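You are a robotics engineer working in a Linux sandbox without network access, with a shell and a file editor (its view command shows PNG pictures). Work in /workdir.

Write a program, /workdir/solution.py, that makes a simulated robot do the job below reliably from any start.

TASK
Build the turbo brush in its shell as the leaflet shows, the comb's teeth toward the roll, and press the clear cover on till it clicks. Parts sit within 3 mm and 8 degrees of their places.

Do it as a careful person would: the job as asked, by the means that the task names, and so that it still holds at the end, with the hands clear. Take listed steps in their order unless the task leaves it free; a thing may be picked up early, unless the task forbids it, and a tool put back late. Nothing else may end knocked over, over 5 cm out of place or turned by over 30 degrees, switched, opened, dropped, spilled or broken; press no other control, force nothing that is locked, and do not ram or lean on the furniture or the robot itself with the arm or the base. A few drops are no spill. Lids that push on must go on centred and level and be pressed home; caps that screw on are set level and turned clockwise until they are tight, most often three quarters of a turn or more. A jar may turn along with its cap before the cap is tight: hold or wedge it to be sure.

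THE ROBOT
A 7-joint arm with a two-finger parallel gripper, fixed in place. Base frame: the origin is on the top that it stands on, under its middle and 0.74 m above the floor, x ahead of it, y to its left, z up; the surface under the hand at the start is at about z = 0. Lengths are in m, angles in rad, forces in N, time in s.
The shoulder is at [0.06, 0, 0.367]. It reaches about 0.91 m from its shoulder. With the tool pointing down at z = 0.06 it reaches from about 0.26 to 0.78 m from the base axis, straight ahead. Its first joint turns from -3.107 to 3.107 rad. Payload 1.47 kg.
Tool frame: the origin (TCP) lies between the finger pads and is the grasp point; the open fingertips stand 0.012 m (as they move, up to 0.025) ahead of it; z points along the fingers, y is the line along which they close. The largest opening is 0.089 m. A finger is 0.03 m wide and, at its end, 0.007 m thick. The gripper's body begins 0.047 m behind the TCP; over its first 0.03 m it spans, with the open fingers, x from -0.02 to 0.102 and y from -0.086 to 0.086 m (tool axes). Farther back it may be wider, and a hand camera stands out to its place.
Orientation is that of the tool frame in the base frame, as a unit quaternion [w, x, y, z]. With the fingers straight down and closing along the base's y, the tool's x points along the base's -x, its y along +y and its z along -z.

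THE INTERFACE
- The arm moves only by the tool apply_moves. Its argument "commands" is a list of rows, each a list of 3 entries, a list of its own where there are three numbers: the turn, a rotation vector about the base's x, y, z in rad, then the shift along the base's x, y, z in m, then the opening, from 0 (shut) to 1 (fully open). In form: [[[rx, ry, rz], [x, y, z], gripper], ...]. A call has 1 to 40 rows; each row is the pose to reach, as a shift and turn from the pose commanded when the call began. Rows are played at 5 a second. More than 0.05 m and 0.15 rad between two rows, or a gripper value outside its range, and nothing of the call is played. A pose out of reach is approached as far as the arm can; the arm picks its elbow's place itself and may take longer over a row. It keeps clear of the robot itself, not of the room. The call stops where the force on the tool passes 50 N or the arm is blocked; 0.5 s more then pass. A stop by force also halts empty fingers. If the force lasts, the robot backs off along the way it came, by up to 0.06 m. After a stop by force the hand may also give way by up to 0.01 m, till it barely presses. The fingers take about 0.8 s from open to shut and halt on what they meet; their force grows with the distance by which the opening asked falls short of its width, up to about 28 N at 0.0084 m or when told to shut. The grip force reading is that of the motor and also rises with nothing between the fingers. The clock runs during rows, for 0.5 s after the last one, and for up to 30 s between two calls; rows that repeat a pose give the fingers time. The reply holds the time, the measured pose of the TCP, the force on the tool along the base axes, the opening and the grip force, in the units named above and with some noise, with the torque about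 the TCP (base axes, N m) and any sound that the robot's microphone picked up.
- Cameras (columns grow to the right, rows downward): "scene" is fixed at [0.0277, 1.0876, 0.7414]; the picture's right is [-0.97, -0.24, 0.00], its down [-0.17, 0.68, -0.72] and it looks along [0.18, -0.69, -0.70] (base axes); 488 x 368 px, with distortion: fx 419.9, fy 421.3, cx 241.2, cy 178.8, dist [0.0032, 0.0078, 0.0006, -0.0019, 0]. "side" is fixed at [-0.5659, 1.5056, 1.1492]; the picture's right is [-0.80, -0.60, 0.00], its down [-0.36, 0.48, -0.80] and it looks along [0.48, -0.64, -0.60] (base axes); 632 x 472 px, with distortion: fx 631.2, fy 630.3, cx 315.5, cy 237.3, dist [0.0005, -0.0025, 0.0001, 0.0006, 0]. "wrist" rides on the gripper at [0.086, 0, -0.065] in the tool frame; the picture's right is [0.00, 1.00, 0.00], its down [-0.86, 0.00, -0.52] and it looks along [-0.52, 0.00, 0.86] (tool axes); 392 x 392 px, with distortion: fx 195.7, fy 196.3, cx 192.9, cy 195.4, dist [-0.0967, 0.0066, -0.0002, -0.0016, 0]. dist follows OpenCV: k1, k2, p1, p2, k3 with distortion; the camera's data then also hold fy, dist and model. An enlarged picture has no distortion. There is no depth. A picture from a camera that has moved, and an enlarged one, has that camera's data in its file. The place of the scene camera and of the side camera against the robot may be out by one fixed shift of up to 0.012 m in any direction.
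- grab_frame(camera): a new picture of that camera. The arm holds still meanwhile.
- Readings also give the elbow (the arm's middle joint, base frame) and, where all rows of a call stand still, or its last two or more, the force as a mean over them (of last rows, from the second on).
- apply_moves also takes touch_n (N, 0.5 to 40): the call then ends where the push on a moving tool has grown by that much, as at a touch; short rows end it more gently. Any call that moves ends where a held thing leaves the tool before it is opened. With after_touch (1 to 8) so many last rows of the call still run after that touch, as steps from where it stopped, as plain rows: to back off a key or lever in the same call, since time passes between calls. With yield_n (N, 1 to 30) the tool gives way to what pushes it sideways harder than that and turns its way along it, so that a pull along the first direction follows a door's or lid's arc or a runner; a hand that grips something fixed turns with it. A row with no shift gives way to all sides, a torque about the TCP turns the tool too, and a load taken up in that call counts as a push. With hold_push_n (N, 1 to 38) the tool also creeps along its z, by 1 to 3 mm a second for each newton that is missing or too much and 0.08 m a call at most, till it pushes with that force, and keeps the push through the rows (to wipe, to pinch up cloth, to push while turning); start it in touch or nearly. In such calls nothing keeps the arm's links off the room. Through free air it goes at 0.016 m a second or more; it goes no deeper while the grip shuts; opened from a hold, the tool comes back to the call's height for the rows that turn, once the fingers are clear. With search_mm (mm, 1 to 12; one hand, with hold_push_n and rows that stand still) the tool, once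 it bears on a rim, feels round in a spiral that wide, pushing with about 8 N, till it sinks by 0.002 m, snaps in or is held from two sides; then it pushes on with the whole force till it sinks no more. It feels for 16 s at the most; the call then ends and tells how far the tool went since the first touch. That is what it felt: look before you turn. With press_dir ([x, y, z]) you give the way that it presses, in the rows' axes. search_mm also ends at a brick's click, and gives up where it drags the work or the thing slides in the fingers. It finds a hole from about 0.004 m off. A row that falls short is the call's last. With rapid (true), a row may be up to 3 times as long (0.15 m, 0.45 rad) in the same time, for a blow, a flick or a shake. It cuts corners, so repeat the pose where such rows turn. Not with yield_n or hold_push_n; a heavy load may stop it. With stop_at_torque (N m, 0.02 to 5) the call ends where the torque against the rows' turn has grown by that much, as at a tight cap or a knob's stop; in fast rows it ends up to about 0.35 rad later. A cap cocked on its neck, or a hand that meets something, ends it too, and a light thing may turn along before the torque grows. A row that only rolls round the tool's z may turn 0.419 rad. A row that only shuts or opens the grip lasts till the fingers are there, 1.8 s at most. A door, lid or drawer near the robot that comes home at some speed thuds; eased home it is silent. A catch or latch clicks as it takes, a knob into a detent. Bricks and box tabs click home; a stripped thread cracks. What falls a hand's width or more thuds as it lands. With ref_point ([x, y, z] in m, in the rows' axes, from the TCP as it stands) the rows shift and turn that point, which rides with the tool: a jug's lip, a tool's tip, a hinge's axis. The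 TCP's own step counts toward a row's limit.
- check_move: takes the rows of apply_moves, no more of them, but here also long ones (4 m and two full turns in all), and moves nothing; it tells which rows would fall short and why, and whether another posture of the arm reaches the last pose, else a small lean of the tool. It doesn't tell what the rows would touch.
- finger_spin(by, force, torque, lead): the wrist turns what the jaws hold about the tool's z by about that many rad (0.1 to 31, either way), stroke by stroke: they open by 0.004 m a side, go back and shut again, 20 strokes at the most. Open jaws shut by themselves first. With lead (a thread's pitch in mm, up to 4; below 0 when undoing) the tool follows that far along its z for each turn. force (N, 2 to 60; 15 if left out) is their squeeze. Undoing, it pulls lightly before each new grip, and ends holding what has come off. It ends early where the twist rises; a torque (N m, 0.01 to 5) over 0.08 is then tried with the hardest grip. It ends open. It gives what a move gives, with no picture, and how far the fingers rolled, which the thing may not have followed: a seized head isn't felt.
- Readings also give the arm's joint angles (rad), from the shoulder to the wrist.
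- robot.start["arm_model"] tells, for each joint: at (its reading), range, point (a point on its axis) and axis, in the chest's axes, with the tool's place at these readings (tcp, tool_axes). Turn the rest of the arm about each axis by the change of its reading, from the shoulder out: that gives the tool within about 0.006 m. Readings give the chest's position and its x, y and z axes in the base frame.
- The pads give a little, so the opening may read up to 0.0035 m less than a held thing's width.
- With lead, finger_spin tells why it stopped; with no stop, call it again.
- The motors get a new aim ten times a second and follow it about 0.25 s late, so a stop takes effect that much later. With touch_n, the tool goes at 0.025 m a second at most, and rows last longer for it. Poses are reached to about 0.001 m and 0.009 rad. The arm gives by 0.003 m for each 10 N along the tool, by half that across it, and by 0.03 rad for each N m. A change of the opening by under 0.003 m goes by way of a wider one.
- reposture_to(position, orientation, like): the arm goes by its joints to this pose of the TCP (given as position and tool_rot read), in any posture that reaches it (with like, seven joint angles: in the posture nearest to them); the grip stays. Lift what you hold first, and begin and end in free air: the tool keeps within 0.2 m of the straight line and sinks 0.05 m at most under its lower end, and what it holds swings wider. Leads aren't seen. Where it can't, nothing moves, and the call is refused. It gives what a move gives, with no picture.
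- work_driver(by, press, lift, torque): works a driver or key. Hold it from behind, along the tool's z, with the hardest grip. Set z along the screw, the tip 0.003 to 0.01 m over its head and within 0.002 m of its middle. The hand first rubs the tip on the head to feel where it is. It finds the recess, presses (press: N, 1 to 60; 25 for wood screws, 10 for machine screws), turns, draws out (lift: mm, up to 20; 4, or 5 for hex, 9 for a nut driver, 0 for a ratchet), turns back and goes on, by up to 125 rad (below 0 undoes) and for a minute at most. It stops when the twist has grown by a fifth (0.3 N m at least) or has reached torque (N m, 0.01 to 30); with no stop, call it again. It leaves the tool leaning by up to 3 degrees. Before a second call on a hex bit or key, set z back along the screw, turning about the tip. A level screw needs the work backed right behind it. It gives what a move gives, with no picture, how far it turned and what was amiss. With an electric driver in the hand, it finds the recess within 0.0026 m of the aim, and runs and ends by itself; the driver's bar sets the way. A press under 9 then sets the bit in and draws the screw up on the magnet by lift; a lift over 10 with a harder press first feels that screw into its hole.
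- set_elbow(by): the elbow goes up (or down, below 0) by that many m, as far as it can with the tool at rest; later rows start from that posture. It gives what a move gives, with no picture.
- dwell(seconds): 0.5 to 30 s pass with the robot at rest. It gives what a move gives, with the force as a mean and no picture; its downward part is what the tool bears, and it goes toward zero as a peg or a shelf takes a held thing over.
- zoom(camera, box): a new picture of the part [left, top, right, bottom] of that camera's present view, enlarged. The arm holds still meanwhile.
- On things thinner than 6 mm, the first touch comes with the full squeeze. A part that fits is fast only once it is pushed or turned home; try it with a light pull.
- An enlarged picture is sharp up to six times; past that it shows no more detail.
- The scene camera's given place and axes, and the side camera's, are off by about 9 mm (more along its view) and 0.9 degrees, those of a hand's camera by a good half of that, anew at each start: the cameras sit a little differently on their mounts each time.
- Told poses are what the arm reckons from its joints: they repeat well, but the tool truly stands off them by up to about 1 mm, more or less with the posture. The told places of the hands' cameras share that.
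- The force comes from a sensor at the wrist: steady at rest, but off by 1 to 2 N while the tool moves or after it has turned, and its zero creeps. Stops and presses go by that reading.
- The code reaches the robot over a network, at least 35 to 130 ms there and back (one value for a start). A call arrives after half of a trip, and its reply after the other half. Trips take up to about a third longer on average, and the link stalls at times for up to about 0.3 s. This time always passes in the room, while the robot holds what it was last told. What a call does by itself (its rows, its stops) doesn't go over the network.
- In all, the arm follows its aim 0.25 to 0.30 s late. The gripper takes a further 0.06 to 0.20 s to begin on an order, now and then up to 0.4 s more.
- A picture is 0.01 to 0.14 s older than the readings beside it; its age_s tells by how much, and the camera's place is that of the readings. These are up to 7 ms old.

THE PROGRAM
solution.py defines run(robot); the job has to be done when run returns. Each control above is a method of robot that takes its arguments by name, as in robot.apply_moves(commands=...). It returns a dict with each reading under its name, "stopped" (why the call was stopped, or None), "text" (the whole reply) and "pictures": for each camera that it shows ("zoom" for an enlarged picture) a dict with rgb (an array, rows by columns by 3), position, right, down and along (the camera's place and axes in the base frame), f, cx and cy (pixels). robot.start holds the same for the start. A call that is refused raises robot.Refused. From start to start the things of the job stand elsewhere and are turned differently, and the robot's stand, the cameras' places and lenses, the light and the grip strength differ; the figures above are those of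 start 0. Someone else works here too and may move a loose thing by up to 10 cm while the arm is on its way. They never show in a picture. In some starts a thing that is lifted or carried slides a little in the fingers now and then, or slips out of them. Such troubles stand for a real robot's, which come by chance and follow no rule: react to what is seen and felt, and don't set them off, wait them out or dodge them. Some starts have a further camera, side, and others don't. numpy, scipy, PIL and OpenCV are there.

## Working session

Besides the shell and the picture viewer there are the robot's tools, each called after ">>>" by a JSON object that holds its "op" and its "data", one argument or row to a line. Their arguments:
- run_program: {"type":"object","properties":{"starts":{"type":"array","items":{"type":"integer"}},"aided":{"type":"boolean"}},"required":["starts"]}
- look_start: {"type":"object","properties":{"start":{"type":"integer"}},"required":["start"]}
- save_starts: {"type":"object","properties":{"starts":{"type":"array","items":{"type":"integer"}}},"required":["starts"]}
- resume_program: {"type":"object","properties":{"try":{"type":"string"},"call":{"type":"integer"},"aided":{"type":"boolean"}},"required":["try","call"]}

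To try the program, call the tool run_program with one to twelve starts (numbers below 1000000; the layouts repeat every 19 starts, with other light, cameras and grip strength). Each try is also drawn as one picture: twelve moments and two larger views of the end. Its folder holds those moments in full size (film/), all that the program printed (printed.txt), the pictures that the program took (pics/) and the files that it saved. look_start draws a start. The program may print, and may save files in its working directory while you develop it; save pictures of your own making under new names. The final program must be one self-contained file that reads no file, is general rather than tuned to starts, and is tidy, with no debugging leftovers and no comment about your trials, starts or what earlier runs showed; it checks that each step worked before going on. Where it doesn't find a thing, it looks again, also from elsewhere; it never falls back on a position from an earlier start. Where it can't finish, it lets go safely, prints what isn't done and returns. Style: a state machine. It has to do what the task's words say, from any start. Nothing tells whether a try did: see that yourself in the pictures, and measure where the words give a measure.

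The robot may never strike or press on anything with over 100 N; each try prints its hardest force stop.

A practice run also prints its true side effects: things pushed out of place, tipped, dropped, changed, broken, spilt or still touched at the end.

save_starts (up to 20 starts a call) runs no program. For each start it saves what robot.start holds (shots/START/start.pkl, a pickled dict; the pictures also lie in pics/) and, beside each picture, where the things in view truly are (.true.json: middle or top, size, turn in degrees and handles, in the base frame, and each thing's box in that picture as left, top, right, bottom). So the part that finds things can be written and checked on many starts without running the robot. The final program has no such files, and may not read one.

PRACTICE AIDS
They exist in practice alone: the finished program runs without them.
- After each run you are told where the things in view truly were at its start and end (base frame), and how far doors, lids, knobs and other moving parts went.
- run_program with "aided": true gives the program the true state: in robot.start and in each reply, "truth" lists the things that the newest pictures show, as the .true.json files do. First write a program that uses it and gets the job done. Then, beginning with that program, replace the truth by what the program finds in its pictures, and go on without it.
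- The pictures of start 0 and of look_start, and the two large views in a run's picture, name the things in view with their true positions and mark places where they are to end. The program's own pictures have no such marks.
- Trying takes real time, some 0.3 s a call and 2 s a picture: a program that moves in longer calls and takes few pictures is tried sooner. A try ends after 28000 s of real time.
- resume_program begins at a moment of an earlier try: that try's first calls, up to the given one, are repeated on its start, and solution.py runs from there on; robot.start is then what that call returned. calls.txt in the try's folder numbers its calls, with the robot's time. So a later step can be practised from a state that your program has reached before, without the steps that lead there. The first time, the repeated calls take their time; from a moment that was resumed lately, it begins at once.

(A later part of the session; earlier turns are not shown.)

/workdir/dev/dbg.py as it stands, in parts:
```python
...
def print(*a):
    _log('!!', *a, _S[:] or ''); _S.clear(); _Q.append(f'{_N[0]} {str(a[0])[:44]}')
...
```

>>> {"op": "run_program", "data": {
  "starts": [230,231,232,233,234,235,236,237,238,239],
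  "aided": false
}}

```text
start 230: the program ran to its end; ended at 1126 s after 723 calls; force stops 0; side effects: none; picture: runs/045_start230/film.png
truly, at the start (base frame, m): red comb middle [0.65, -0.401, 0.024], turned -43.0 degrees; bearing block middle [0.645, -0.469, 0.022], turned 160.0 degrees; bearing block middle [0.744, -0.133, 0.013], turned -107.0 degrees; small brush roll middle [0.28, -0.112, 0.034], turned -46.0 degrees; green turbine middle [0.337, -0.056, 0.034], turned -46.0 degrees; orange gear middle [0.372, 0.038, 0.034], turned -46.0 degrees; hose neck middle [0.496, 0.184, 0.019], turned -35.0 degrees; clear turbo brush cover middle [0.795, -0.274, 0.029], turned -41.0 degrees; turbo brush shell middle [0.54, -0.175, 0.026], turned -45.0 degrees; axle board middle [0.348, -0.047, 0.019], turned -46.0 degrees; comb board middle [0.629, -0.423, 0.011], turned -43.0 degrees
truly, at the end (base frame, m): red comb middle [0.493, -0.222, 0.028], turned -45.0 degrees; bearing block middle [0.555, -0.255, 0.026], turned -45.0 degrees; bearing block middle [0.46, -0.159, 0.026], turned -45.0 degrees; small brush roll middle [0.508, -0.207, 0.028], turned -45.0 degrees; green turbine middle [0.536, -0.155, 0.036], turned -45.0 degrees; orange gear middle [0.489, -0.146, 0.036], turned 136.0 degrees; hose neck middle [0.592, -0.123, 0.035], turned -45.0 degrees; clear turbo brush cover middle [0.53, -0.184, 0.05], turned -45.0 degrees; turbo brush shell middle [0.54, -0.175, 0.026], turned -45.0 degrees; axle board middle [0.348, -0.047, 0.019], turned -46.0 degrees; comb board middle [0.629, -0.423, 0.011], turned -43.0 degrees; turbo brush leaflet middle [0.755, 0.058, 0.133], turned -44.0 degrees
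CARRY: the arm did not arrive (the held thing left the tool; the commanded pose is now the measured one)
CARRY: the second bearing block has slipped out
CARRY: the comb has slipped out
The brush is built and its cover is on.

start 231: the program ran to its end; ended at 643 s after 417 calls; force stops 0; side effects: none; picture: runs/045_start231/film.png
truly, at the start (base frame, m): red comb middle [0.737, 0.133, 0.024], turned 9.0 degrees; bearing block middle [0.742, 0.196, 0.013], turned -153.0 degrees; bearing block middle [0.542, 0.33, 0.013], turned -119.0 degrees; small brush roll middle [0.294, 0.195, 0.034], turned -2.0 degrees; green turbine middle [0.296, 0.275, 0.034], turned -2.0 degrees; orange gear middle [0.256, 0.366, 0.034], turned -2.0 degrees; hose neck middle [0.379, 0.311, 0.028], turned -179.0 degrees; clear turbo brush cover middle [0.819, 0.329, 0.029], turned -2.0 degrees; turbo brush shell middle [0.555, 0.208, 0.026], turned 0.0 degrees; comb board middle [0.741, 0.104, 0.011], turned 9.0 degrees
truly, at the end (base frame, m): red comb middle [0.556, 0.141, 0.028], turned 0.0 degrees; bearing block middle [0.488, 0.162, 0.026], turned 0.0 degrees; bearing block middle [0.624, 0.162, 0.026], turned -180.0 degrees; small brush roll middle [0.556, 0.162, 0.028], turned 0.0 degrees; green turbine middle [0.539, 0.22, 0.036], turned 0.0 degrees; orange gear middle [0.5, 0.192, 0.036], turned 179.0 degrees; hose neck middle [0.556, 0.281, 0.035], turned 0.0 degrees; clear turbo brush cover middle [0.556, 0.194, 0.05], turned 0.0 degrees; turbo brush shell middle [0.556, 0.208, 0.026], turned 0.0 degrees; comb board middle [0.741, 0.104, 0.011], turned 9.0 degrees; axle board middle [0.298, 0.29, 0.019], turned -2.0 degrees; turbo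 brush leaflet middle [0.555, 0.535, 0.133], turned 0.0 degrees
The brush is built and its cover is on.

start 232: the program ran to its end; ended at 624 s after 421 calls; force stops 0; side effects: none; picture: runs/045_start232/film.png
truly, at the start (base frame, m): red comb middle [0.303, -0.26, 0.024], turned -180.0 degrees; bearing block middle [0.169, -0.127, 0.013], turned 135.0 degrees; bearing block middle [0.287, -0.115, 0.013], turned 105.0 degrees; small brush roll middle [0.703, -0.115, 0.034], turned -177.0 degrees; green turbine middle [0.709, -0.195, 0.034], turned -177.0 degrees; orange gear middle [0.757, -0.282, 0.034], turned -177.0 degrees; hose neck middle [0.567, -0.435, 0.019], turned -108.0 degrees; clear turbo brush cover middle [0.234, -0.385, 0.029], turned 177.0 degrees; comb board middle [0.303, -0.23, 0.011], turned -180.0 degrees
truly, at the end (base frame, m): red comb middle [0.495, -0.191, 0.028], turned 180.0 degrees; bearing block middle [0.427, -0.212, 0.026], turned 0.0 degrees; bearing block middle [0.563, -0.212, 0.026], turned -180.0 degrees; small brush roll middle [0.495, -0.212, 0.028], turned 180.0 degrees; green turbine middle [0.512, -0.27, 0.036], turned -180.0 degrees; orange gear middle [0.551, -0.242, 0.036], turned 0.0 degrees; hose neck middle [0.495, -0.332, 0.035], turned 180.0 degrees; clear turbo brush cover middle [0.495, -0.244, 0.05], turned 180.0 degrees; turbo brush shell middle [0.495, -0.258, 0.026], turned 180.0 degrees; comb board middle [0.303, -0.23, 0.011], turned -180.0 degrees; axle board middle [0.708, -0.21, 0.019], turned -177.0 degrees; turbo brush leaflet middle [0.495, -0.586, 0.133], turned 180.0 degrees
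The brush is built and its cover is on.

start 233: the program ran to its end; ended at 747 s after 453 calls; force stops 0; side effects: none; picture: runs/045_start233/film.png
truly, at the start (base frame, m): red comb middle [0.142, -0.337, 0.024], turned -120.0 degrees; bearing block middle [0.238, -0.252, 0.013], turned 14.0 degrees; bearing block middle [0.311, -0.26, 0.013], turned 24.0 degrees; small brush roll middle [0.2, 0.112, 0.034], turned -81.0 degrees; green turbine middle [0.279, 0.126, 0.034], turned -81.0 degrees; orange gear middle [0.361, 0.183, 0.034], turned -81.0 degrees; hose neck middle [0.465, 0.187, 0.019], turned 121.0 degrees; clear turbo brush cover middle [0.319, -0.4, 0.029], turned 90.0 degrees; comb board middle [0.116, -0.322, 0.011], turned -120.0 degrees; turbo brush shell middle [0.258, -0.105, 0.026], turned -90.0 degrees; orange dust skirt middle [0.242, -0.62, 0.014], turned -90.0 degrees; white cone deck middle [0.382, -0.56, 0.01], turned -90.0 degrees
truly, at the end (base frame, m): red comb middle [0.191, -0.106, 0.028], turned -90.0 degrees; bearing block middle [0.212, -0.173, 0.026], turned -90.0 degrees; bearing block middle [0.212, -0.037, 0.026], turned -90.0 degrees; small brush roll middle [0.212, -0.105, 0.028], turned -90.0 degrees; green turbine middle [0.27, -0.089, 0.036], turned -90.0 degrees; orange gear middle [0.242, -0.049, 0.036], turned -90.0 degrees; hose neck middle [0.331, -0.106, 0.035], turned 90.0 degrees; clear turbo brush cover middle [0.244, -0.105, 0.05], turned -90.0 degrees; turbo brush shell middle [0.258, -0.105, 0.026], turned -90.0 degrees; axle board middle [0.294, 0.127, 0.019], turned -81.0 degrees; comb board middle [0.115, -0.322, 0.011], turned -121.0 degrees; turbo brush leaflet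 middle [0.586, -0.105, 0.133], turned -90.0 degrees
The brush is built and its cover is on.

start 234: the program ran to its end; ended at 685 s after 444 calls; force stops 0; side effects: none; picture: runs/045_start234/film.png
truly, at the start (base frame, m): red comb middle [0.128, -0.313, 0.024], turned -109.0 degrees; bearing block middle [0.243, -0.241, 0.013], turned 32.0 degrees; bearing block middle [0.28, -0.26, 0.013], turned 134.0 degrees; small brush roll middle [0.225, 0.144, 0.034], turned -87.0 degrees; green turbine middle [0.305, 0.149, 0.034], turned -87.0 degrees; orange gear middle [0.393, 0.197, 0.034], turned -87.0 degrees; hose neck middle [0.453, 0.0, 0.019], turned -73.0 degrees; clear turbo brush cover middle [0.365, -0.41, 0.029], turned 179.0 degrees; axle board middle [0.319, 0.149, 0.019], turned -87.0 degrees; turbo brush leaflet middle [0.586, -0.105, 0.133], turned -90.0 degrees; turbo brush shell middle [0.258, -0.105, 0.026], turned -90.0 degrees
truly, at the end (base frame, m): red comb middle [0.191, -0.106, 0.028], turned -90.0 degrees; bearing block middle [0.212, -0.038, 0.026], turned 90.0 degrees; bearing block middle [0.212, -0.174, 0.026], turned 90.0 degrees; small brush roll middle [0.212, -0.105, 0.028], turned -90.0 degrees; green turbine middle [0.27, -0.089, 0.036], turned -90.0 degrees; orange gear middle [0.243, -0.049, 0.036], turned -90.0 degrees; hose neck middle [0.331, -0.105, 0.035], turned 90.0 degrees; clear turbo brush cover middle [0.245, -0.105, 0.05], turned -90.0 degrees; turbo brush shell middle [0.259, -0.105, 0.026], turned -90.0 degrees; comb board middle [0.099, -0.303, 0.011], turned -109.0 degrees; axle board middle [0.319, 0.149, 0.019], turned -87.0 degrees; turbo brush leaflet middle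 [0.586, -0.105, 0.133], turned -90.0 degrees
The brush is built and its cover is on.

start 235: the program ran to its end; ended at 531 s after 401 calls; force stops 0; side effects: none; picture: runs/045_start235/film.png
truly, at the start (base frame, m): red comb middle [0.232, -0.255, 0.024], turned -179.0 degrees; bearing block middle [0.493, -0.126, 0.013], turned -37.0 degrees; bearing block middle [0.369, -0.166, 0.013], turned 67.0 degrees; small brush roll middle [0.693, -0.19, 0.034], turned -179.0 degrees; green turbine middle [0.696, -0.27, 0.034], turned -179.0 degrees; orange gear middle [0.74, -0.36, 0.034], turned -179.0 degrees; hose neck middle [0.489, -0.395, 0.019], turned -35.0 degrees; clear turbo brush cover middle [0.258, -0.367, 0.029], turned 178.0 degrees; comb board middle [0.231, -0.225, 0.011], turned -179.0 degrees; turbo brush shell middle [0.495, -0.258, 0.026], turned 180.0 degrees; turbo brush leaflet middle [0.544, -0.567, 0.133], turned 178.0 degrees; white cone deck middle [0.04, -0.382, 0.01], turned 180.0 degrees
truly, at the end (base frame, m): red comb middle [0.496, -0.191, 0.028], turned 180.0 degrees; bearing block middle [0.428, -0.212, 0.026], turned 0.0 degrees; bearing block middle [0.563, -0.212, 0.026], turned 0.0 degrees; small brush roll middle [0.495, -0.212, 0.028], turned -180.0 degrees; green turbine middle [0.512, -0.27, 0.036], turned -180.0 degrees; orange gear middle [0.552, -0.243, 0.036], turned -180.0 degrees; hose neck middle [0.496, -0.331, 0.035], turned -180.0 degrees; clear turbo brush cover middle [0.495, -0.244, 0.05], turned -180.0 degrees; turbo brush shell middle [0.495, -0.258, 0.026], turned -180.0 degrees; axle board middle [0.694, -0.285, 0.019], turned -179.0 degrees; turbo brush leaflet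 middle [0.544, -0.567, 0.133], turned 178.0 degrees; comb board middle [0.231, -0.225, 0.011], turned -179.0 degrees
The brush is built and its cover is on.

start 236: the program ran to its end; ended at 627 s after 438 calls; force stops 0; side effects: none; picture: runs/045_start236/film.png
truly, at the start (base frame, m): red comb middle [0.246, -0.257, 0.024], turned 180.0 degrees; bearing block middle [0.305, -0.11, 0.013], turned -16.0 degrees; bearing block middle [0.408, -0.406, 0.013], turned -75.0 degrees; small brush roll middle [0.719, -0.232, 0.034], turned 178.0 degrees; green turbine middle [0.718, -0.312, 0.034], turned 178.0 degrees; orange gear middle [0.758, -0.403, 0.034], turned 178.0 degrees; hose neck middle [0.479, -0.409, 0.019], turned 69.0 degrees; clear turbo brush cover middle [0.247, -0.386, 0.029], turned 178.0 degrees; comb board middle [0.246, -0.227, 0.011], turned 180.0 degrees; turbo brush shell middle [0.495, -0.258, 0.026], turned 180.0 degrees; turbo brush leaflet middle [0.491, -0.58, 0.133], turned -180.0 degrees; white cone deck middle [0.04, -0.382, 0.01], turned 180.0 degrees; orange dust skirt middle [-0.02, -0.242, 0.014], turned 180.0 degrees
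truly, at the end (base frame, m): red comb middle [0.495, -0.191, 0.028], turned -180.0 degrees; bearing block middle [0.428, -0.212, 0.026], turned -180.0 degrees; bearing block middle [0.563, -0.212, 0.026], turned 0.0 degrees; small brush roll middle [0.496, -0.212, 0.028], turned 180.0 degrees; green turbine middle [0.513, -0.27, 0.036], turned -180.0 degrees; orange gear middle [0.552, -0.243, 0.036], turned -180.0 degrees; hose neck middle [0.496, -0.331, 0.035], turned -180.0 degrees; clear turbo brush cover middle [0.495, -0.244, 0.05], turned 180.0 degrees; turbo brush shell middle [0.495, -0.258, 0.026], turned -180.0 degrees; axle board middle [0.716, -0.327, 0.019], turned 178.0 degrees; comb board middle [0.246, -0.227, 0.011], turned 180.0 degrees; turbo brush leaflet middle [0.491, -0.58, 0.133], turned -180.0 degrees
The brush is built and its cover is on.

start 237: the program ran to its end; ended at 629 s after 333 calls; force stops 0; side effects: none; picture: runs/045_start237/film.png
truly, at the start (base frame, m): red comb middle [0.716, 0.236, 0.024], turned 5.0 degrees; bearing block middle [0.376, 0.292, 0.013], turned 2.0 degrees; bearing block middle [0.421, 0.377, 0.013], turned 24.0 degrees; small brush roll middle [0.255, 0.145, 0.034], turned -3.0 degrees; green turbine middle [0.258, 0.225, 0.034], turned -3.0 degrees; orange gear middle [0.219, 0.317, 0.034], turned -3.0 degrees; hose neck middle [0.244, 0.431, 0.019], turned 50.0 degrees; clear turbo brush cover middle [0.801, 0.385, 0.029], turned -92.0 degrees; turbo brush shell middle [0.505, 0.208, 0.026], turned 0.0 degrees; axle board middle [0.26, 0.239, 0.019], turned -3.0 degrees
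truly, at the end (base frame, m): red comb middle [0.506, 0.141, 0.028], turned 0.0 degrees; bearing block middle [0.439, 0.162, 0.026], turned 180.0 degrees; bearing block middle [0.573, 0.163, 0.026], turned 0.0 degrees; small brush roll middle [0.374, 0.172, 0.034], turned -10.0 degrees; green turbine middle [0.258, 0.225, 0.034], turned -3.0 degrees; orange gear middle [0.219, 0.317, 0.034], turned -3.0 degrees; hose neck middle [0.244, 0.431, 0.019], turned 50.0 degrees; clear turbo brush cover middle [0.801, 0.385, 0.029], turned -92.0 degrees; turbo brush shell middle [0.505, 0.208, 0.026], turned 0.0 degrees; axle board middle [0.26, 0.24, 0.019], turned -3.0 degrees; comb board middle [0.718, 0.207, 0.011], turned 5.0 degrees; turbo brush leaflet middle [0.505, 0.536, 0.133], turned 0.0 degrees
CARRY: the arm did not arrive (the held thing left the tool; the commanded pose is now the measured one)
PLAN: there is no way to grip the first bearing block
PLAN: there is no way to grip the first bearing block
PLAN: there is no way to grip the first bearing block
PLAN: there is no way to grip the first bearing block
PLAN: there is no way to grip the first bearing block
PLAN: there is no way to grip the first bearing block
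PLAN: there is no way to grip the first bearing block
PLAN: there is no way to grip the first bearing block
PLAN: there is no way to grip the first bearing block
PLAN: there is no way to grip the first bearing block
PLAN: there is no way to grip the first bearing block
PLAN: there is no way to grip the first bearing block
PLAN: there is no way to grip the first bearing block
Not in place: first bearing block, brush roll, gear, turbine, hose neck, cover

start 238: the program ran to its end; ended at 650 s after 436 calls; force stops 0; side effects: none; picture: runs/045_start238/film.png
truly, at the start (base frame, m): red comb middle [0.306, -0.026, 0.024], turned -114.0 degrees; bearing block middle [0.308, 0.201, 0.013], turned -43.0 degrees; bearing block middle [0.307, 0.049, 0.022], turned -48.0 degrees; small brush roll middle [0.538, 0.329, 0.034], turned -129.0 degrees; green turbine middle [0.601, 0.279, 0.034], turned -129.0 degrees; orange gear middle [0.698, 0.256, 0.034], turned -129.0 degrees; hose neck middle [0.615, 0.106, 0.019], turned -165.0 degrees; clear turbo brush cover middle [0.37, -0.162, 0.029], turned -140.0 degrees; white cone deck middle [0.228, -0.313, 0.01], turned -135.0 degrees; comb board middle [0.278, -0.014, 0.011], turned -114.0 degrees; orange dust skirt middle [0.086, -0.256, 0.014], turned -135.0 degrees; turbo brush leaflet middle [0.662, -0.149, 0.133], turned -134.0 degrees; mesh shroud middle [0.118, -0.415, 0.025], turned -135.0 degrees
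truly, at the end (base frame, m): red comb middle [0.415, 0.144, 0.028], turned -135.0 degrees; bearing block middle [0.478, 0.177, 0.026], turned -135.0 degrees; bearing block middle [0.381, 0.082, 0.026], turned 45.0 degrees; small brush roll middle [0.429, 0.129, 0.028], turned -135.0 degrees; green turbine middle [0.482, 0.1, 0.036], turned -135.0 degrees; orange gear middle [0.491, 0.148, 0.036], turned -136.0 degrees; hose neck middle [0.513, 0.045, 0.035], turned 45.0 degrees; clear turbo brush cover middle [0.452, 0.107, 0.05], turned -136.0 degrees; turbo brush shell middle [0.462, 0.097, 0.026], turned -135.0 degrees; comb board middle [0.278, -0.014, 0.011], turned -114.0 degrees; axle board middle [0.612, 0.268, 0.019], turned -129.0 degrees; turbo brush leaflet middle [0.662, -0.149, 0.133], turned -134.0 degrees
The brush is built and its cover is on.

start 239: the program ran to its end; ended at 1016 s after 653 calls; force stops 0; side effects: none; picture: runs/045_start239/film.png
truly, at the start (base frame, m): red comb middle [0.709, 0.067, 0.024], turned 25.0 degrees; bearing block middle [0.846, 0.18, 0.013], turned 35.0 degrees; bearing block middle [0.74, 0.164, 0.013], turned 73.0 degrees; small brush roll middle [0.289, 0.145, 0.034], turned 0.0 degrees; green turbine middle [0.288, 0.225, 0.034], turned 0.0 degrees; orange gear middle [0.244, 0.315, 0.034], turned 0.0 degrees; hose neck middle [0.564, 0.309, 0.019], turned -40.0 degrees; clear turbo brush cover middle [0.778, 0.286, 0.029], turned -4.0 degrees; turbo brush shell middle [0.505, 0.158, 0.026], turned 0.0 degrees; comb board middle [0.721, 0.039, 0.011], turned 25.0 degrees; axle board middle [0.289, 0.239, 0.019], turned 0.0 degrees
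truly, at the end (base frame, m): red comb middle [0.505, 0.091, 0.028], turned 0.0 degrees; bearing block middle [0.573, 0.112, 0.026], turned 0.0 degrees; bearing block middle [0.437, 0.111, 0.026], turned -179.0 degrees; small brush roll middle [0.505, 0.112, 0.028], turned 0.0 degrees; green turbine middle [0.488, 0.169, 0.036], turned 0.0 degrees; orange gear middle [0.448, 0.142, 0.036], turned 1.0 degrees; hose neck middle [0.504, 0.231, 0.035], turned 0.0 degrees; clear turbo brush cover middle [0.505, 0.144, 0.05], turned 0.0 degrees; turbo brush shell middle [0.505, 0.158, 0.026], turned 0.0 degrees; comb board middle [0.721, 0.039, 0.011], turned 25.0 degrees; axle board middle [0.289, 0.24, 0.019], turned 0.0 degrees; turbo brush leaflet middle [0.505, 0.485, 0.133], turned 0.0 degrees
PICK: the first bearing block has slipped out
CARRY: the brush roll has slipped out
The brush is built and its cover is on.
```

View /workdir/runs/045_start237/film.png

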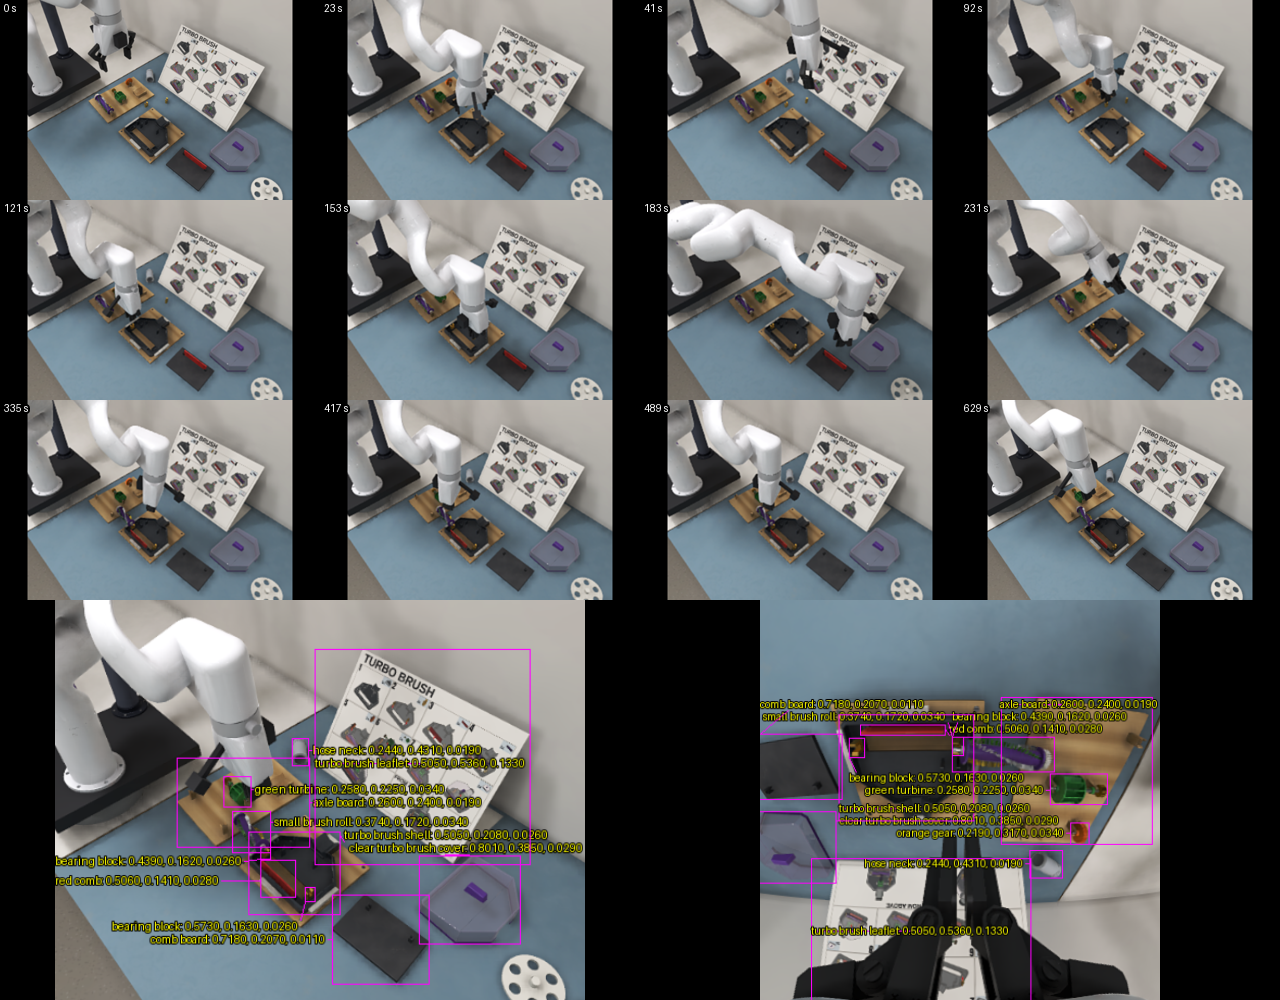

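```bash
cd /workdir/runs/045_start237; ls; ls pics | tail -20; grep -n "left the tool" calls.txt | head; sed -n '200,333p' calls.txt | cut -c1-110 | awk 'NR%1==0' | head -140 | awk '{printf "%s %s %s | ", $1,$2,$3} END{print ""}'; cat /workdir/dev/dbg.py; cat /workdir/dev/replay.py
```

```text
calls.txt
film
film.png
pics
printed.txt
solution.py
343_zoom.json
343_zoom.png
346_zoom.json
346_zoom.png
350_zoom.json
350_zoom.png
353_zoom.json
353_zoom.png
356_zoom.json
356_zoom.png
359_zoom.json
359_zoom.png
363_zoom.json
363_zoom.png
366_zoom.json
366_zoom.png
369_zoom.json
369_zoom.png
372_zoom.json
372_zoom.png
200 281.8 s | 201 283.6 s | 202 286.0 s | 203 287.1 s | 204 287.1 s | 205 289.6 s | 206 290.7 s | 207 292.1 s | 208 294.5 s | 209 295.6 s | 210 295.6 s | 211 295.7 s | 212 295.7 s | 213 295.8 s | 214 295.8 s | 215 295.9 s | 216 299.5 s | 217 300.5 s | 218 300.5 s | 219 300.6 s | 220 300.6 s | 221 300.7 s | 222 300.7 s | 223 300.8 s | 224 304.1 s | 225 305.1 s | 226 305.1 s | 227 305.2 s | 228 305.2 s | 229 305.3 s | 230 305.3 s | 231 305.4 s | 232 308.8 s | 233 309.8 s | 234 309.9 s | 235 309.9 s | 236 310.1 s | 237 310.2 s | 238 310.2 s | 239 310.3 s | 240 335.5 s | 241 336.5 s | 242 336.6 s | 243 339.6 s | 244 340.6 s | 245 340.6 s | 246 345.9 s | 247 347.0 s | 248 347.0 s | 249 348.9 s | 250 350.0 s | 251 350.0 s | 252 353.2 s | 253 354.2 s | 254 354.3 s | 255 370.5 s | 256 371.6 s | 257 371.6 s | 258 374.6 s | 259 375.6 s | 260 375.7 s | 261 393.8 s | 262 394.8 s | 263 394.9 s | 264 397.9 s | 265 398.9 s | 266 398.9 s | 267 417.1 s | 268 418.2 s | 269 418.2 s | 270 421.2 s | 271 422.3 s | 272 422.3 s | 273 440.9 s | 274 442.0 s | 275 442.0 s | 276 445.0 s | 277 446.0 s | 278 446.1 s | 279 463.1 s | 280 464.2 s | 281 464.2 s | 282 467.3 s | 283 468.3 s | 284 468.4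 s | 285 484.9 s | 286 486.0 s | 287 486.0 s | 288 489.0 s | 289 490.1 s | 290 490.1 s | 291 504.4 s | 292 505.4 s | 293 505.4 s | 294 508.4 s | 295 509.4 s | 296 509.5 s | 297 526.2 s | 298 527.2 s | 299 527.3 s | 300 530.3 s | 301 531.3 s | 302 531.3 s | 303 546.1 s | 304 547.2 s | 305 547.2 s | 306 550.2 s | 307 551.3 s | 308 551.3 s | 309 563.6 s | 310 564.6 s | 311 564.7 s | 312 567.7 s | 313 568.8 s | 314 568.8 s | 315 581.8 s | 316 582.9 s | 317 582.9 s | 318 585.9 s | 319 586.9 s | 320 586.9 s | 321 599.3 s | 322 600.3 s | 323 600.4 s | 324 603.4 s | 325 604.4 s | 326 604.5 s | 327 619.1 s | 328 620.2 s | 329 620.2 s | 330 623.2 s | 331 624.3 s | 332 624.3 s | 333 628.7 s | 


# ------------------------------------------------------------------ dev only
import time as _time, pickle as _pickle, traceback as _tb, builtins as _bi, sys as _sys, os as _os
np.set_printoptions(suppress=True, precision=2, linewidth=220)
_J = [None]; _PANS = [None]; _N = [0]; _T0 = _time.time(); _F = [None]
DROPS = {}; FALLS = {}
def _rel(pose):
    sh = _J[0].scene.shell
    p = pose if sh is None else inverse(sh.pose) @ pose
    return untwist(p) * [1, 1, 1, 57.3, 57.3, 57.3]
def _log(*a):
    for f in _F: _bi.print(f'[{_N[0]} t{_J[0].arm.reading["time"]:.0f} r{_time.time()-_T0:.0f}]', *a, file=f, flush=True)
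def print(*a):
    _log('!!', *a, _S[:] or ''); _S.clear(); _Q.append(f'{_N[0]} {str(a[0])[:44]}')
_Q = []
class _Robot:
    def __init__(s, r): s._r = r; s.start = r.start; s.Refused = r.Refused; s.truth = None
    def __getattr__(s, name):
        f = getattr(s._r, name)
        def g(**k):
            _N[0] += 1
            try: r = f(**k)
            except s.Refused as e:
                _log('    refused', name, str(e)[:200], _J[0].arm.joints, np.array(k.get('like', 0)), _J[0].arm.tool[:3, 3].round(), 1e3 * np.array(k.get('position', 0))); raise
            if name == 'check_move' and len(k['commands']) > 1: _log('    follow', r['text'][:150].replace('\n', ' '))
            if 'truth' in r: s.truth = r['truth']
            if name in ('apply_moves', 'reposture_to') and _J[0] and (VERBOSE or r['stopped'] or 'heard' in r['text']):
                sh = _J[0].scene.shell; P = np.eye(4) if sh is None else inverse(sh.pose)
                _log('   ', name[:5], {a: b for a, b in k.items() if a not in ('commands', 'position', 'orientation', 'like', 'press_dir')}, carry(P, 1e3 * np.array(r['position'])), 'F', P[:3, :3] @ r['force'], 'T', P[:3, :3] @ r['wrist_torque'], round(r['finger_gap'] * 1e3, 1), (r['stopped'] or '')[:70], [l for l in r['text'].splitlines() if l.startswith('heard')] or '')
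            return r
        return g
VERBOSE = False
def _wrap_state(name):
    f = getattr(Job, name)
    def g(self):
        global VERBOSE
        VERBOSE = name in _VERB
        if name in ('look', 'survey', 'plan'): _pickle.dump(_snapshot(self), open(f'job{_N[0]}.pkl', 'wb'))
        p = self.part; t0 = _time.process_time()
        if name == 'set_down' and DROPS.get(p.name) is not None:
            off = DROPS.pop(p.name); _log('practice drop', off); sh = self.scene.shell.pose
            self.arm.move(shift(z=40) @ self.arm.aim, shift(*sh[:3, :3] @ off[:3]) @ shift(z=40) @ self.arm.aim @ turn('x', (*off, 0, 0)[3]) @ turn('y', (*off, 0, 0)[4]))
            self.arm.set_gap(self.arm.gap + 25); self.arm.set_gap(0)
        if name == 'carry' and FALLS.get(p.name) and self.to_seat:
            FALLS[p.name] -= 1; rng = np.random.default_rng(int(abs(self.arm.tool[0, 3]) * 100) + _N[0])
            step = (self.move.site.stance(self.move.grip.shut).loaded.hover - self.arm.tool)[:3, 3] * (1, 1, 0) * rng.uniform(0.05, 1) + np.r_[rng.normal(0, 10, 2), rng.uniform(0, 25)]
            self.arm.move(shift(*step) @ self.arm.aim @ turn('x', rng.normal(0, 10)) @ turn('y', rng.normal(0, 6)), touch_n=10)
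            _log('practice drop at', _rel(self.arm.tool @ p.body.pose).round()); self.arm.set_gap(self.arm.gap + 12); self.arm.set_gap(0)
        try: r = f(self)
        except Setback:
            _S.append(f'gap {self.arm.gap:.1f} q {self.arm.joints}'); raise
        extra = ''
        if name == 'calibrate': extra = f'shell {untwist(self.scene.shell.pose)*[1,1,1,57.3,57.3,57.3]} err {untwist(self.arm.optics.error)*[1,1,1,1e3,1e3,1e3]} '
        if name in ('survey', 'calibrate'): extra += ' '.join(f'{q.name[-5:]} {_rel(q.body.pose)[:3].round() if q.body else None}' for q in self.scene.parts if not q.seated) + f' boards {[_rel(b.pose)[:2].round() for b in self.scene.boards]}'
        if name == 'look' and p.body: extra = f'{_rel(p.body.pose)} off seat {np.round(p.model.apart(p.body.pose, self.scene.seat(p)), 1)}'
        if name in ('review', 'inspect'): extra = ' '.join(str(np.round(q.model.apart(q.body.pose, self.scene.seat(q)), 1)) + '-+'[bool(q.seated)] for q in self.scene.parts[:-1] if q.body)
        if name == 'pick': extra = f'gap {self.arm.gap:.1f}'
        if name == 'plan' and self.move and r in (State.PICK, State.DRAG):
            m = self.move; extra = f'cost {m.cost:.1f} w {m.grip.width:.1f}{" rough" * m.grip.rough} seat {self.to_seat} grip {untwist(m.grip.pose)[:3]} lean {np.degrees(np.arccos(-0.99999*m.pick.tool[2,2])):.0f} {np.degrees(np.arccos(-0.99999*m.site.stance(m.grip.shut).tool[2,2])):.0f} to {_rel(m.site.pose)[:3].round()}'
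        _log(name.upper(), p.name[-12:] if p else '', extra, _S[:] or '', '->', r.name, f'cpu {_time.process_time()-t0:.0f}'); _S.clear()
        return r
    setattr(Job, name, g)
_VERB = ('set_down', 'press', 'drag'); _S = []
def _snapshot(j):
    return dict(pans=_PANS[0], mount=j.arm.mount, err=j.arm.optics.error, table=j.arm.optics.table, shell=j.scene.shell.pose, large=[b.pose for b in j.scene.large], boards=[(b.model is COMB_BOARD, b.pose) for b in j.scene.boards], parts=[(p.seated, p.body and p.body.pose) for p in j.scene.parts], shunned=list(j.shunned))
for _s in State:
    if _s is not State.DONE: _wrap_state(_s.name.lower())
_K = [0]
def _overlay(tag, view, bodies, others=()):
    k = 2 if view.size[0] < 600 else 1
    im = cv2.resize((255 * (view.image[..., ::-1] / 255) ** 0.7).astype(np.uint8), None, fx=k, fy=k, interpolation=cv2.INTER_CUBIC)
    for n, b in enumerate(bodies):
        for u, v in (view.edges_of(b, [o for o in [*bodies, *others] if o is not b])[1] + 0.5) * k - 0.5:
            cv2.circle(im, (int(u * 16), int(v * 16)), 14, [(0, 0, 255), (0, 255, 0), (255, 0, 255), (0, 255, 255), (255, 255, 0)][n % 5], -1, cv2.LINE_AA, 4)
    _K[0] += 1; cv2.imwrite(f'o{_N[0]:03d}_{_K[0]}_{tag}.jpg', im)
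_like = likeness; _depth = [0]
def _top(f, tag):
    def g(*a, **k):
        _depth[0] += 1
        try: r = f(*a, **k)
        finally: _depth[0] -= 1
        if not _depth[0]:
            body, sc, views = (r[0], r[1], a[2]) if tag == 'search' else (r, _like(r, a[2], a[3]), a[2]) if tag == 'locate' else (a[0], r, a[1])
            if tag == 'like' and _sys._getframe(1).f_code.co_name == 'look': return r
            _S.append(f'{tag[:3]} {sc:.2f}')
            if body and views and views[0].size[0] < 600:
                for v in views: _overlay(tag, v, [body])
        return r
    return g
likeness, search, locate = _top(likeness, 'like'), _top(search, 'search'), _top(locate, 'locate')
_lih = Job.look_in_hand
def _lih2(self):
    before = self.part.body.pose; _last = []
    po = self.arm.picture_of
    self.arm.picture_of = lambda *a: (_last.append(po(*a)), _last[-1])[1]
    try: return _lih(self)
    finally:
        del self.arm.picture_of
        b = self.part.body
        _S.append(f'hand {_es(b, _last, self.scene.others()):.2f} {(untwist(inverse(PADS) @ b.pose @ inverse(before) @ PADS) * [1,1,1,57.3,57.3,57.3]).round(1)}')
        _overlay('hand', _last[0], [b], self.scene.others())
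_es = edge_support
def _es2(body, views, others=()):
    r = _es(body, views, others)
    if _sys._getframe(1).f_code.co_name == 'pick': _S.append(f'edge {r:.2f}'); _overlay('pick', views[0], [body], others)
    return r
edge_support = _es2
Job.look_in_hand = _lih2
_dof = drift_of
def drift_of(landmark, view, others):
    r = _dof(landmark, view, others)
    _S.append(f'drift {carry(r, landmark.middle) - landmark.middle} {_es(Body(landmark.model, r @ landmark.pose), [view], [o for o in others if o is not landmark]):.2f}')
    return r
_fst = Scene.find_small_things
def _fst2(self):
    _fst(self)
    _PANS[0] = f'/workdir/dev/pans/{_os.getpid()}_{int(_time.time()*1000)}.pkl'
    _pickle.dump([(v.told, v.focal, v.middle, v.image.astype(np.uint8), v.tool) for v in self.panoramas], open(_PANS[0], 'wb'))
    for v in self.panoramas: _overlay('survey', v, self.small() + self.large[1:2])
Scene.find_small_things = _fst2
RESUME = None
def run(robot):
    r = _Robot(robot)
    _F[:] = [open('log.txt', 'w')]
    if RESUME:
        import glob
        d = glob.glob(f'/workdir/runs/{RESUME[0]}*')[0]
        r.start = _pickle.load(open(d + '/start.pkl', 'rb'))
    else:
        _pickle.dump({k: robot.start[k] for k in ('arm_model', 'chest position')}, open('start.pkl', 'wb'))
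    j = Job(r); _J[0] = j
    if RESUME:
        z = _pickle.load(open(f'{d}/job{RESUME[1]}.pkl', 'rb')); sc = j.scene; _N[0] += RESUME[1]
        _pickle.dump(r.start, open('start.pkl', 'wb'))
        j.arm.optics.error, j.arm.optics.table, j.arm.mount = z['err'], z['table'], z['mount']; j.arm.opening = j.arm.gap
        sc.shell = Body(SHELL_ON_BOARD, z['shell']); sc.large = [Body(m, p) for m, p in zip((STAND, LEAFLET, ROOM), z['large'])]
        sc.boards = [Body(COMB_BOARD if c else AXLE_BOARD, p) for c, p in z['boards']]
        for q, (st, pose) in zip(sc.parts, z['parts']): q.seated, q.body = st, None if pose is None else Body(q.model, pose)
        for told, focal, middle, rgb, tool in _pickle.load(open(z['pans'], 'rb')):
            v = View(dict(rgb=rgb, f=focal, cx=middle[0], cy=middle[1], position=told[:3, 3] / 1e3, right=told[:3, 0], down=told[:3, 1], along=told[:3, 2]), j.arm.optics, tool, Body(hand_model(89), np.eye(4), True))
            sc.panoramas.append(v)
        _PANS[0] = z['pans']; sc.find_clutter()
        j.find_shell = lambda: State[RESUME[2]] if len(RESUME) > 2 else State.LOOK
    try: j.run()
    except Exception:
        _log(_tb.format_exc()); raise
    _bi.print(len(_Q) - 1, 'setbacks;', _Q[-1])
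from devlib import *
import re
class Replay:
    def __init__(s,name):
        s.d=glob.glob(f'/workdir/runs/{name}*')[0]; s.n=int(s.d.split('start')[-1])
        calls=[int(l.split()[0]) for l in open(s.d+'/calls.txt') if 'zoom' in l]
        files=sorted(glob.glob(s.d+'/pics/*zoom.png'),key=lambda f:int(f.split('/')[-1].split('_')[0]))
        s.files=dict(zip(calls[-len(files):],files)); s.jobs=sorted(int(f.split('job')[-1][:-4]) for f in glob.glob(s.d+'/job*.pkl'))
        s.log=open((glob.glob(s.d+'/log.txt')+[s.d+'/printed.txt'])[0]).read().splitlines()
    def scene(s,call):
        z=pickle.load(open(f'{s.d}/job{max(j for j in s.jobs if j<=call)}.pkl','rb')); arm=fakearm(s.n%19); sc=Scene(arm)
        arm.optics.error,arm.optics.table,arm.mount=z['err'],z['table'],z['mount']
        sc.shell=Body(SHELL_ON_BOARD,z['shell']); sc.large=[Body(m,p) for m,p in zip((STAND,LEAFLET,ROOM),z['large'])]
        sc.boards=[Body(COMB_BOARD if c else AXLE_BOARD,p) for c,p in z['boards']]
        for q,(st,pose) in zip(sc.parts,z['parts']): q.seated,q.body=st,None if pose is None else Body(q.model,pose)
        if z['pans']:
          for told,focal,middle,rgb,tool in pickle.load(open(z['pans'],'rb')):
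            sc.panoramas.append(View(dict(rgb=rgb,f=focal,cx=middle[0],cy=middle[1],position=told[:3,3]/1e3,right=told[:3,0],down=told[:3,1],along=told[:3,2]),arm.optics,tool,Body(hand_model(89),np.eye(4),True)))
        sc.find_clutter(); s.arm=arm; return sc
    def view(s,call,gap=40):
        f=s.files[call]; j=json.load(open(f[:-4]+'.json')); j['rgb']=cv2.imread(f)[...,::-1].copy()
        return View(j,s.arm.optics,told_camera(j)@inverse(s.arm.mount),Body(hand_model(gap),np.eye(4),True))
    def looks(s,word):
        for l in s.log:
            m=re.match(r'\[(\d+) .*?\] LOOK '+word+r' \[([^\]]*)\]',l)
            if m:
                c=int(m.group(1)); j=max([j for j in s.jobs if j<c]); sc=s.scene(j)
                vs=[s.view(k) for k in s.files if j<k<=c]
                if vs: yield c,sc,vs,sc.shell.pose@twist(np.array(m.group(2).split(),float)/[1,1,1,57.3,57.3,57.3])
```

```bash
cd /workdir/runs/045_start237; sed -n '196,262p' calls.txt | cut -c1-70 | grep -v zoom | head -50; ls pics/*.png | wc -l; python - <<'EOT'
import cv2,glob,numpy as np
calls=[int(l.split()[0]) for l in open('calls.txt') if 'zoom' in l]
files=sorted(glob.glob('pics/*zoom.png'),key=lambda f:int(f.split('/')[-1].split('_')[0]))
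m=dict(zip(calls[-len(files):],files)); print([c for c in m if c>238][:12])
ims=[cv2.resize(cv2.imread(m[c]),(400,400)) for c in [c for c in m if c>240][:9]]
cv2.imwrite('/workdir/dev/m237.png',np.vstack([np.hstack(ims[i:i+3]) for i in (0,3,6)]))
EOT
```

```text
196 277.3 s apply_moves
197 278.4 s dwell
199 280.4 s apply_moves
200 281.8 s apply_moves
201 283.6 s apply_moves
202 286.0 s apply_moves
203 287.1 s dwell
205 289.6 s reposture_to
206 290.7 s dwell
207 292.1 s apply_moves
208 294.5 s reposture_to
209 295.6 s dwell
216 299.5 s reposture_to
217 300.5 s dwell
224 304.1 s reposture_to
225 305.1 s dwell
232 308.8 s reposture_to
233 309.8 s dwell
240 335.5 s reposture_to
241 336.5 s dwell
243 339.6 s reposture_to
244 340.6 s dwell
246 345.9 s reposture_to
247 347.0 s dwell
249 348.9 s reposture_to
250 350.0 s dwell
252 353.2 s reposture_to
253 354.2 s dwell
255 370.5 s reposture_to
256 371.6 s dwell
258 374.6 s reposture_to
259 375.6 s dwell
261 393.8 s reposture_to
262 394.8 s dwell
121
[239, 242, 245, 248, 251, 254, 257, 260, 263, 266, 269, 272]
```

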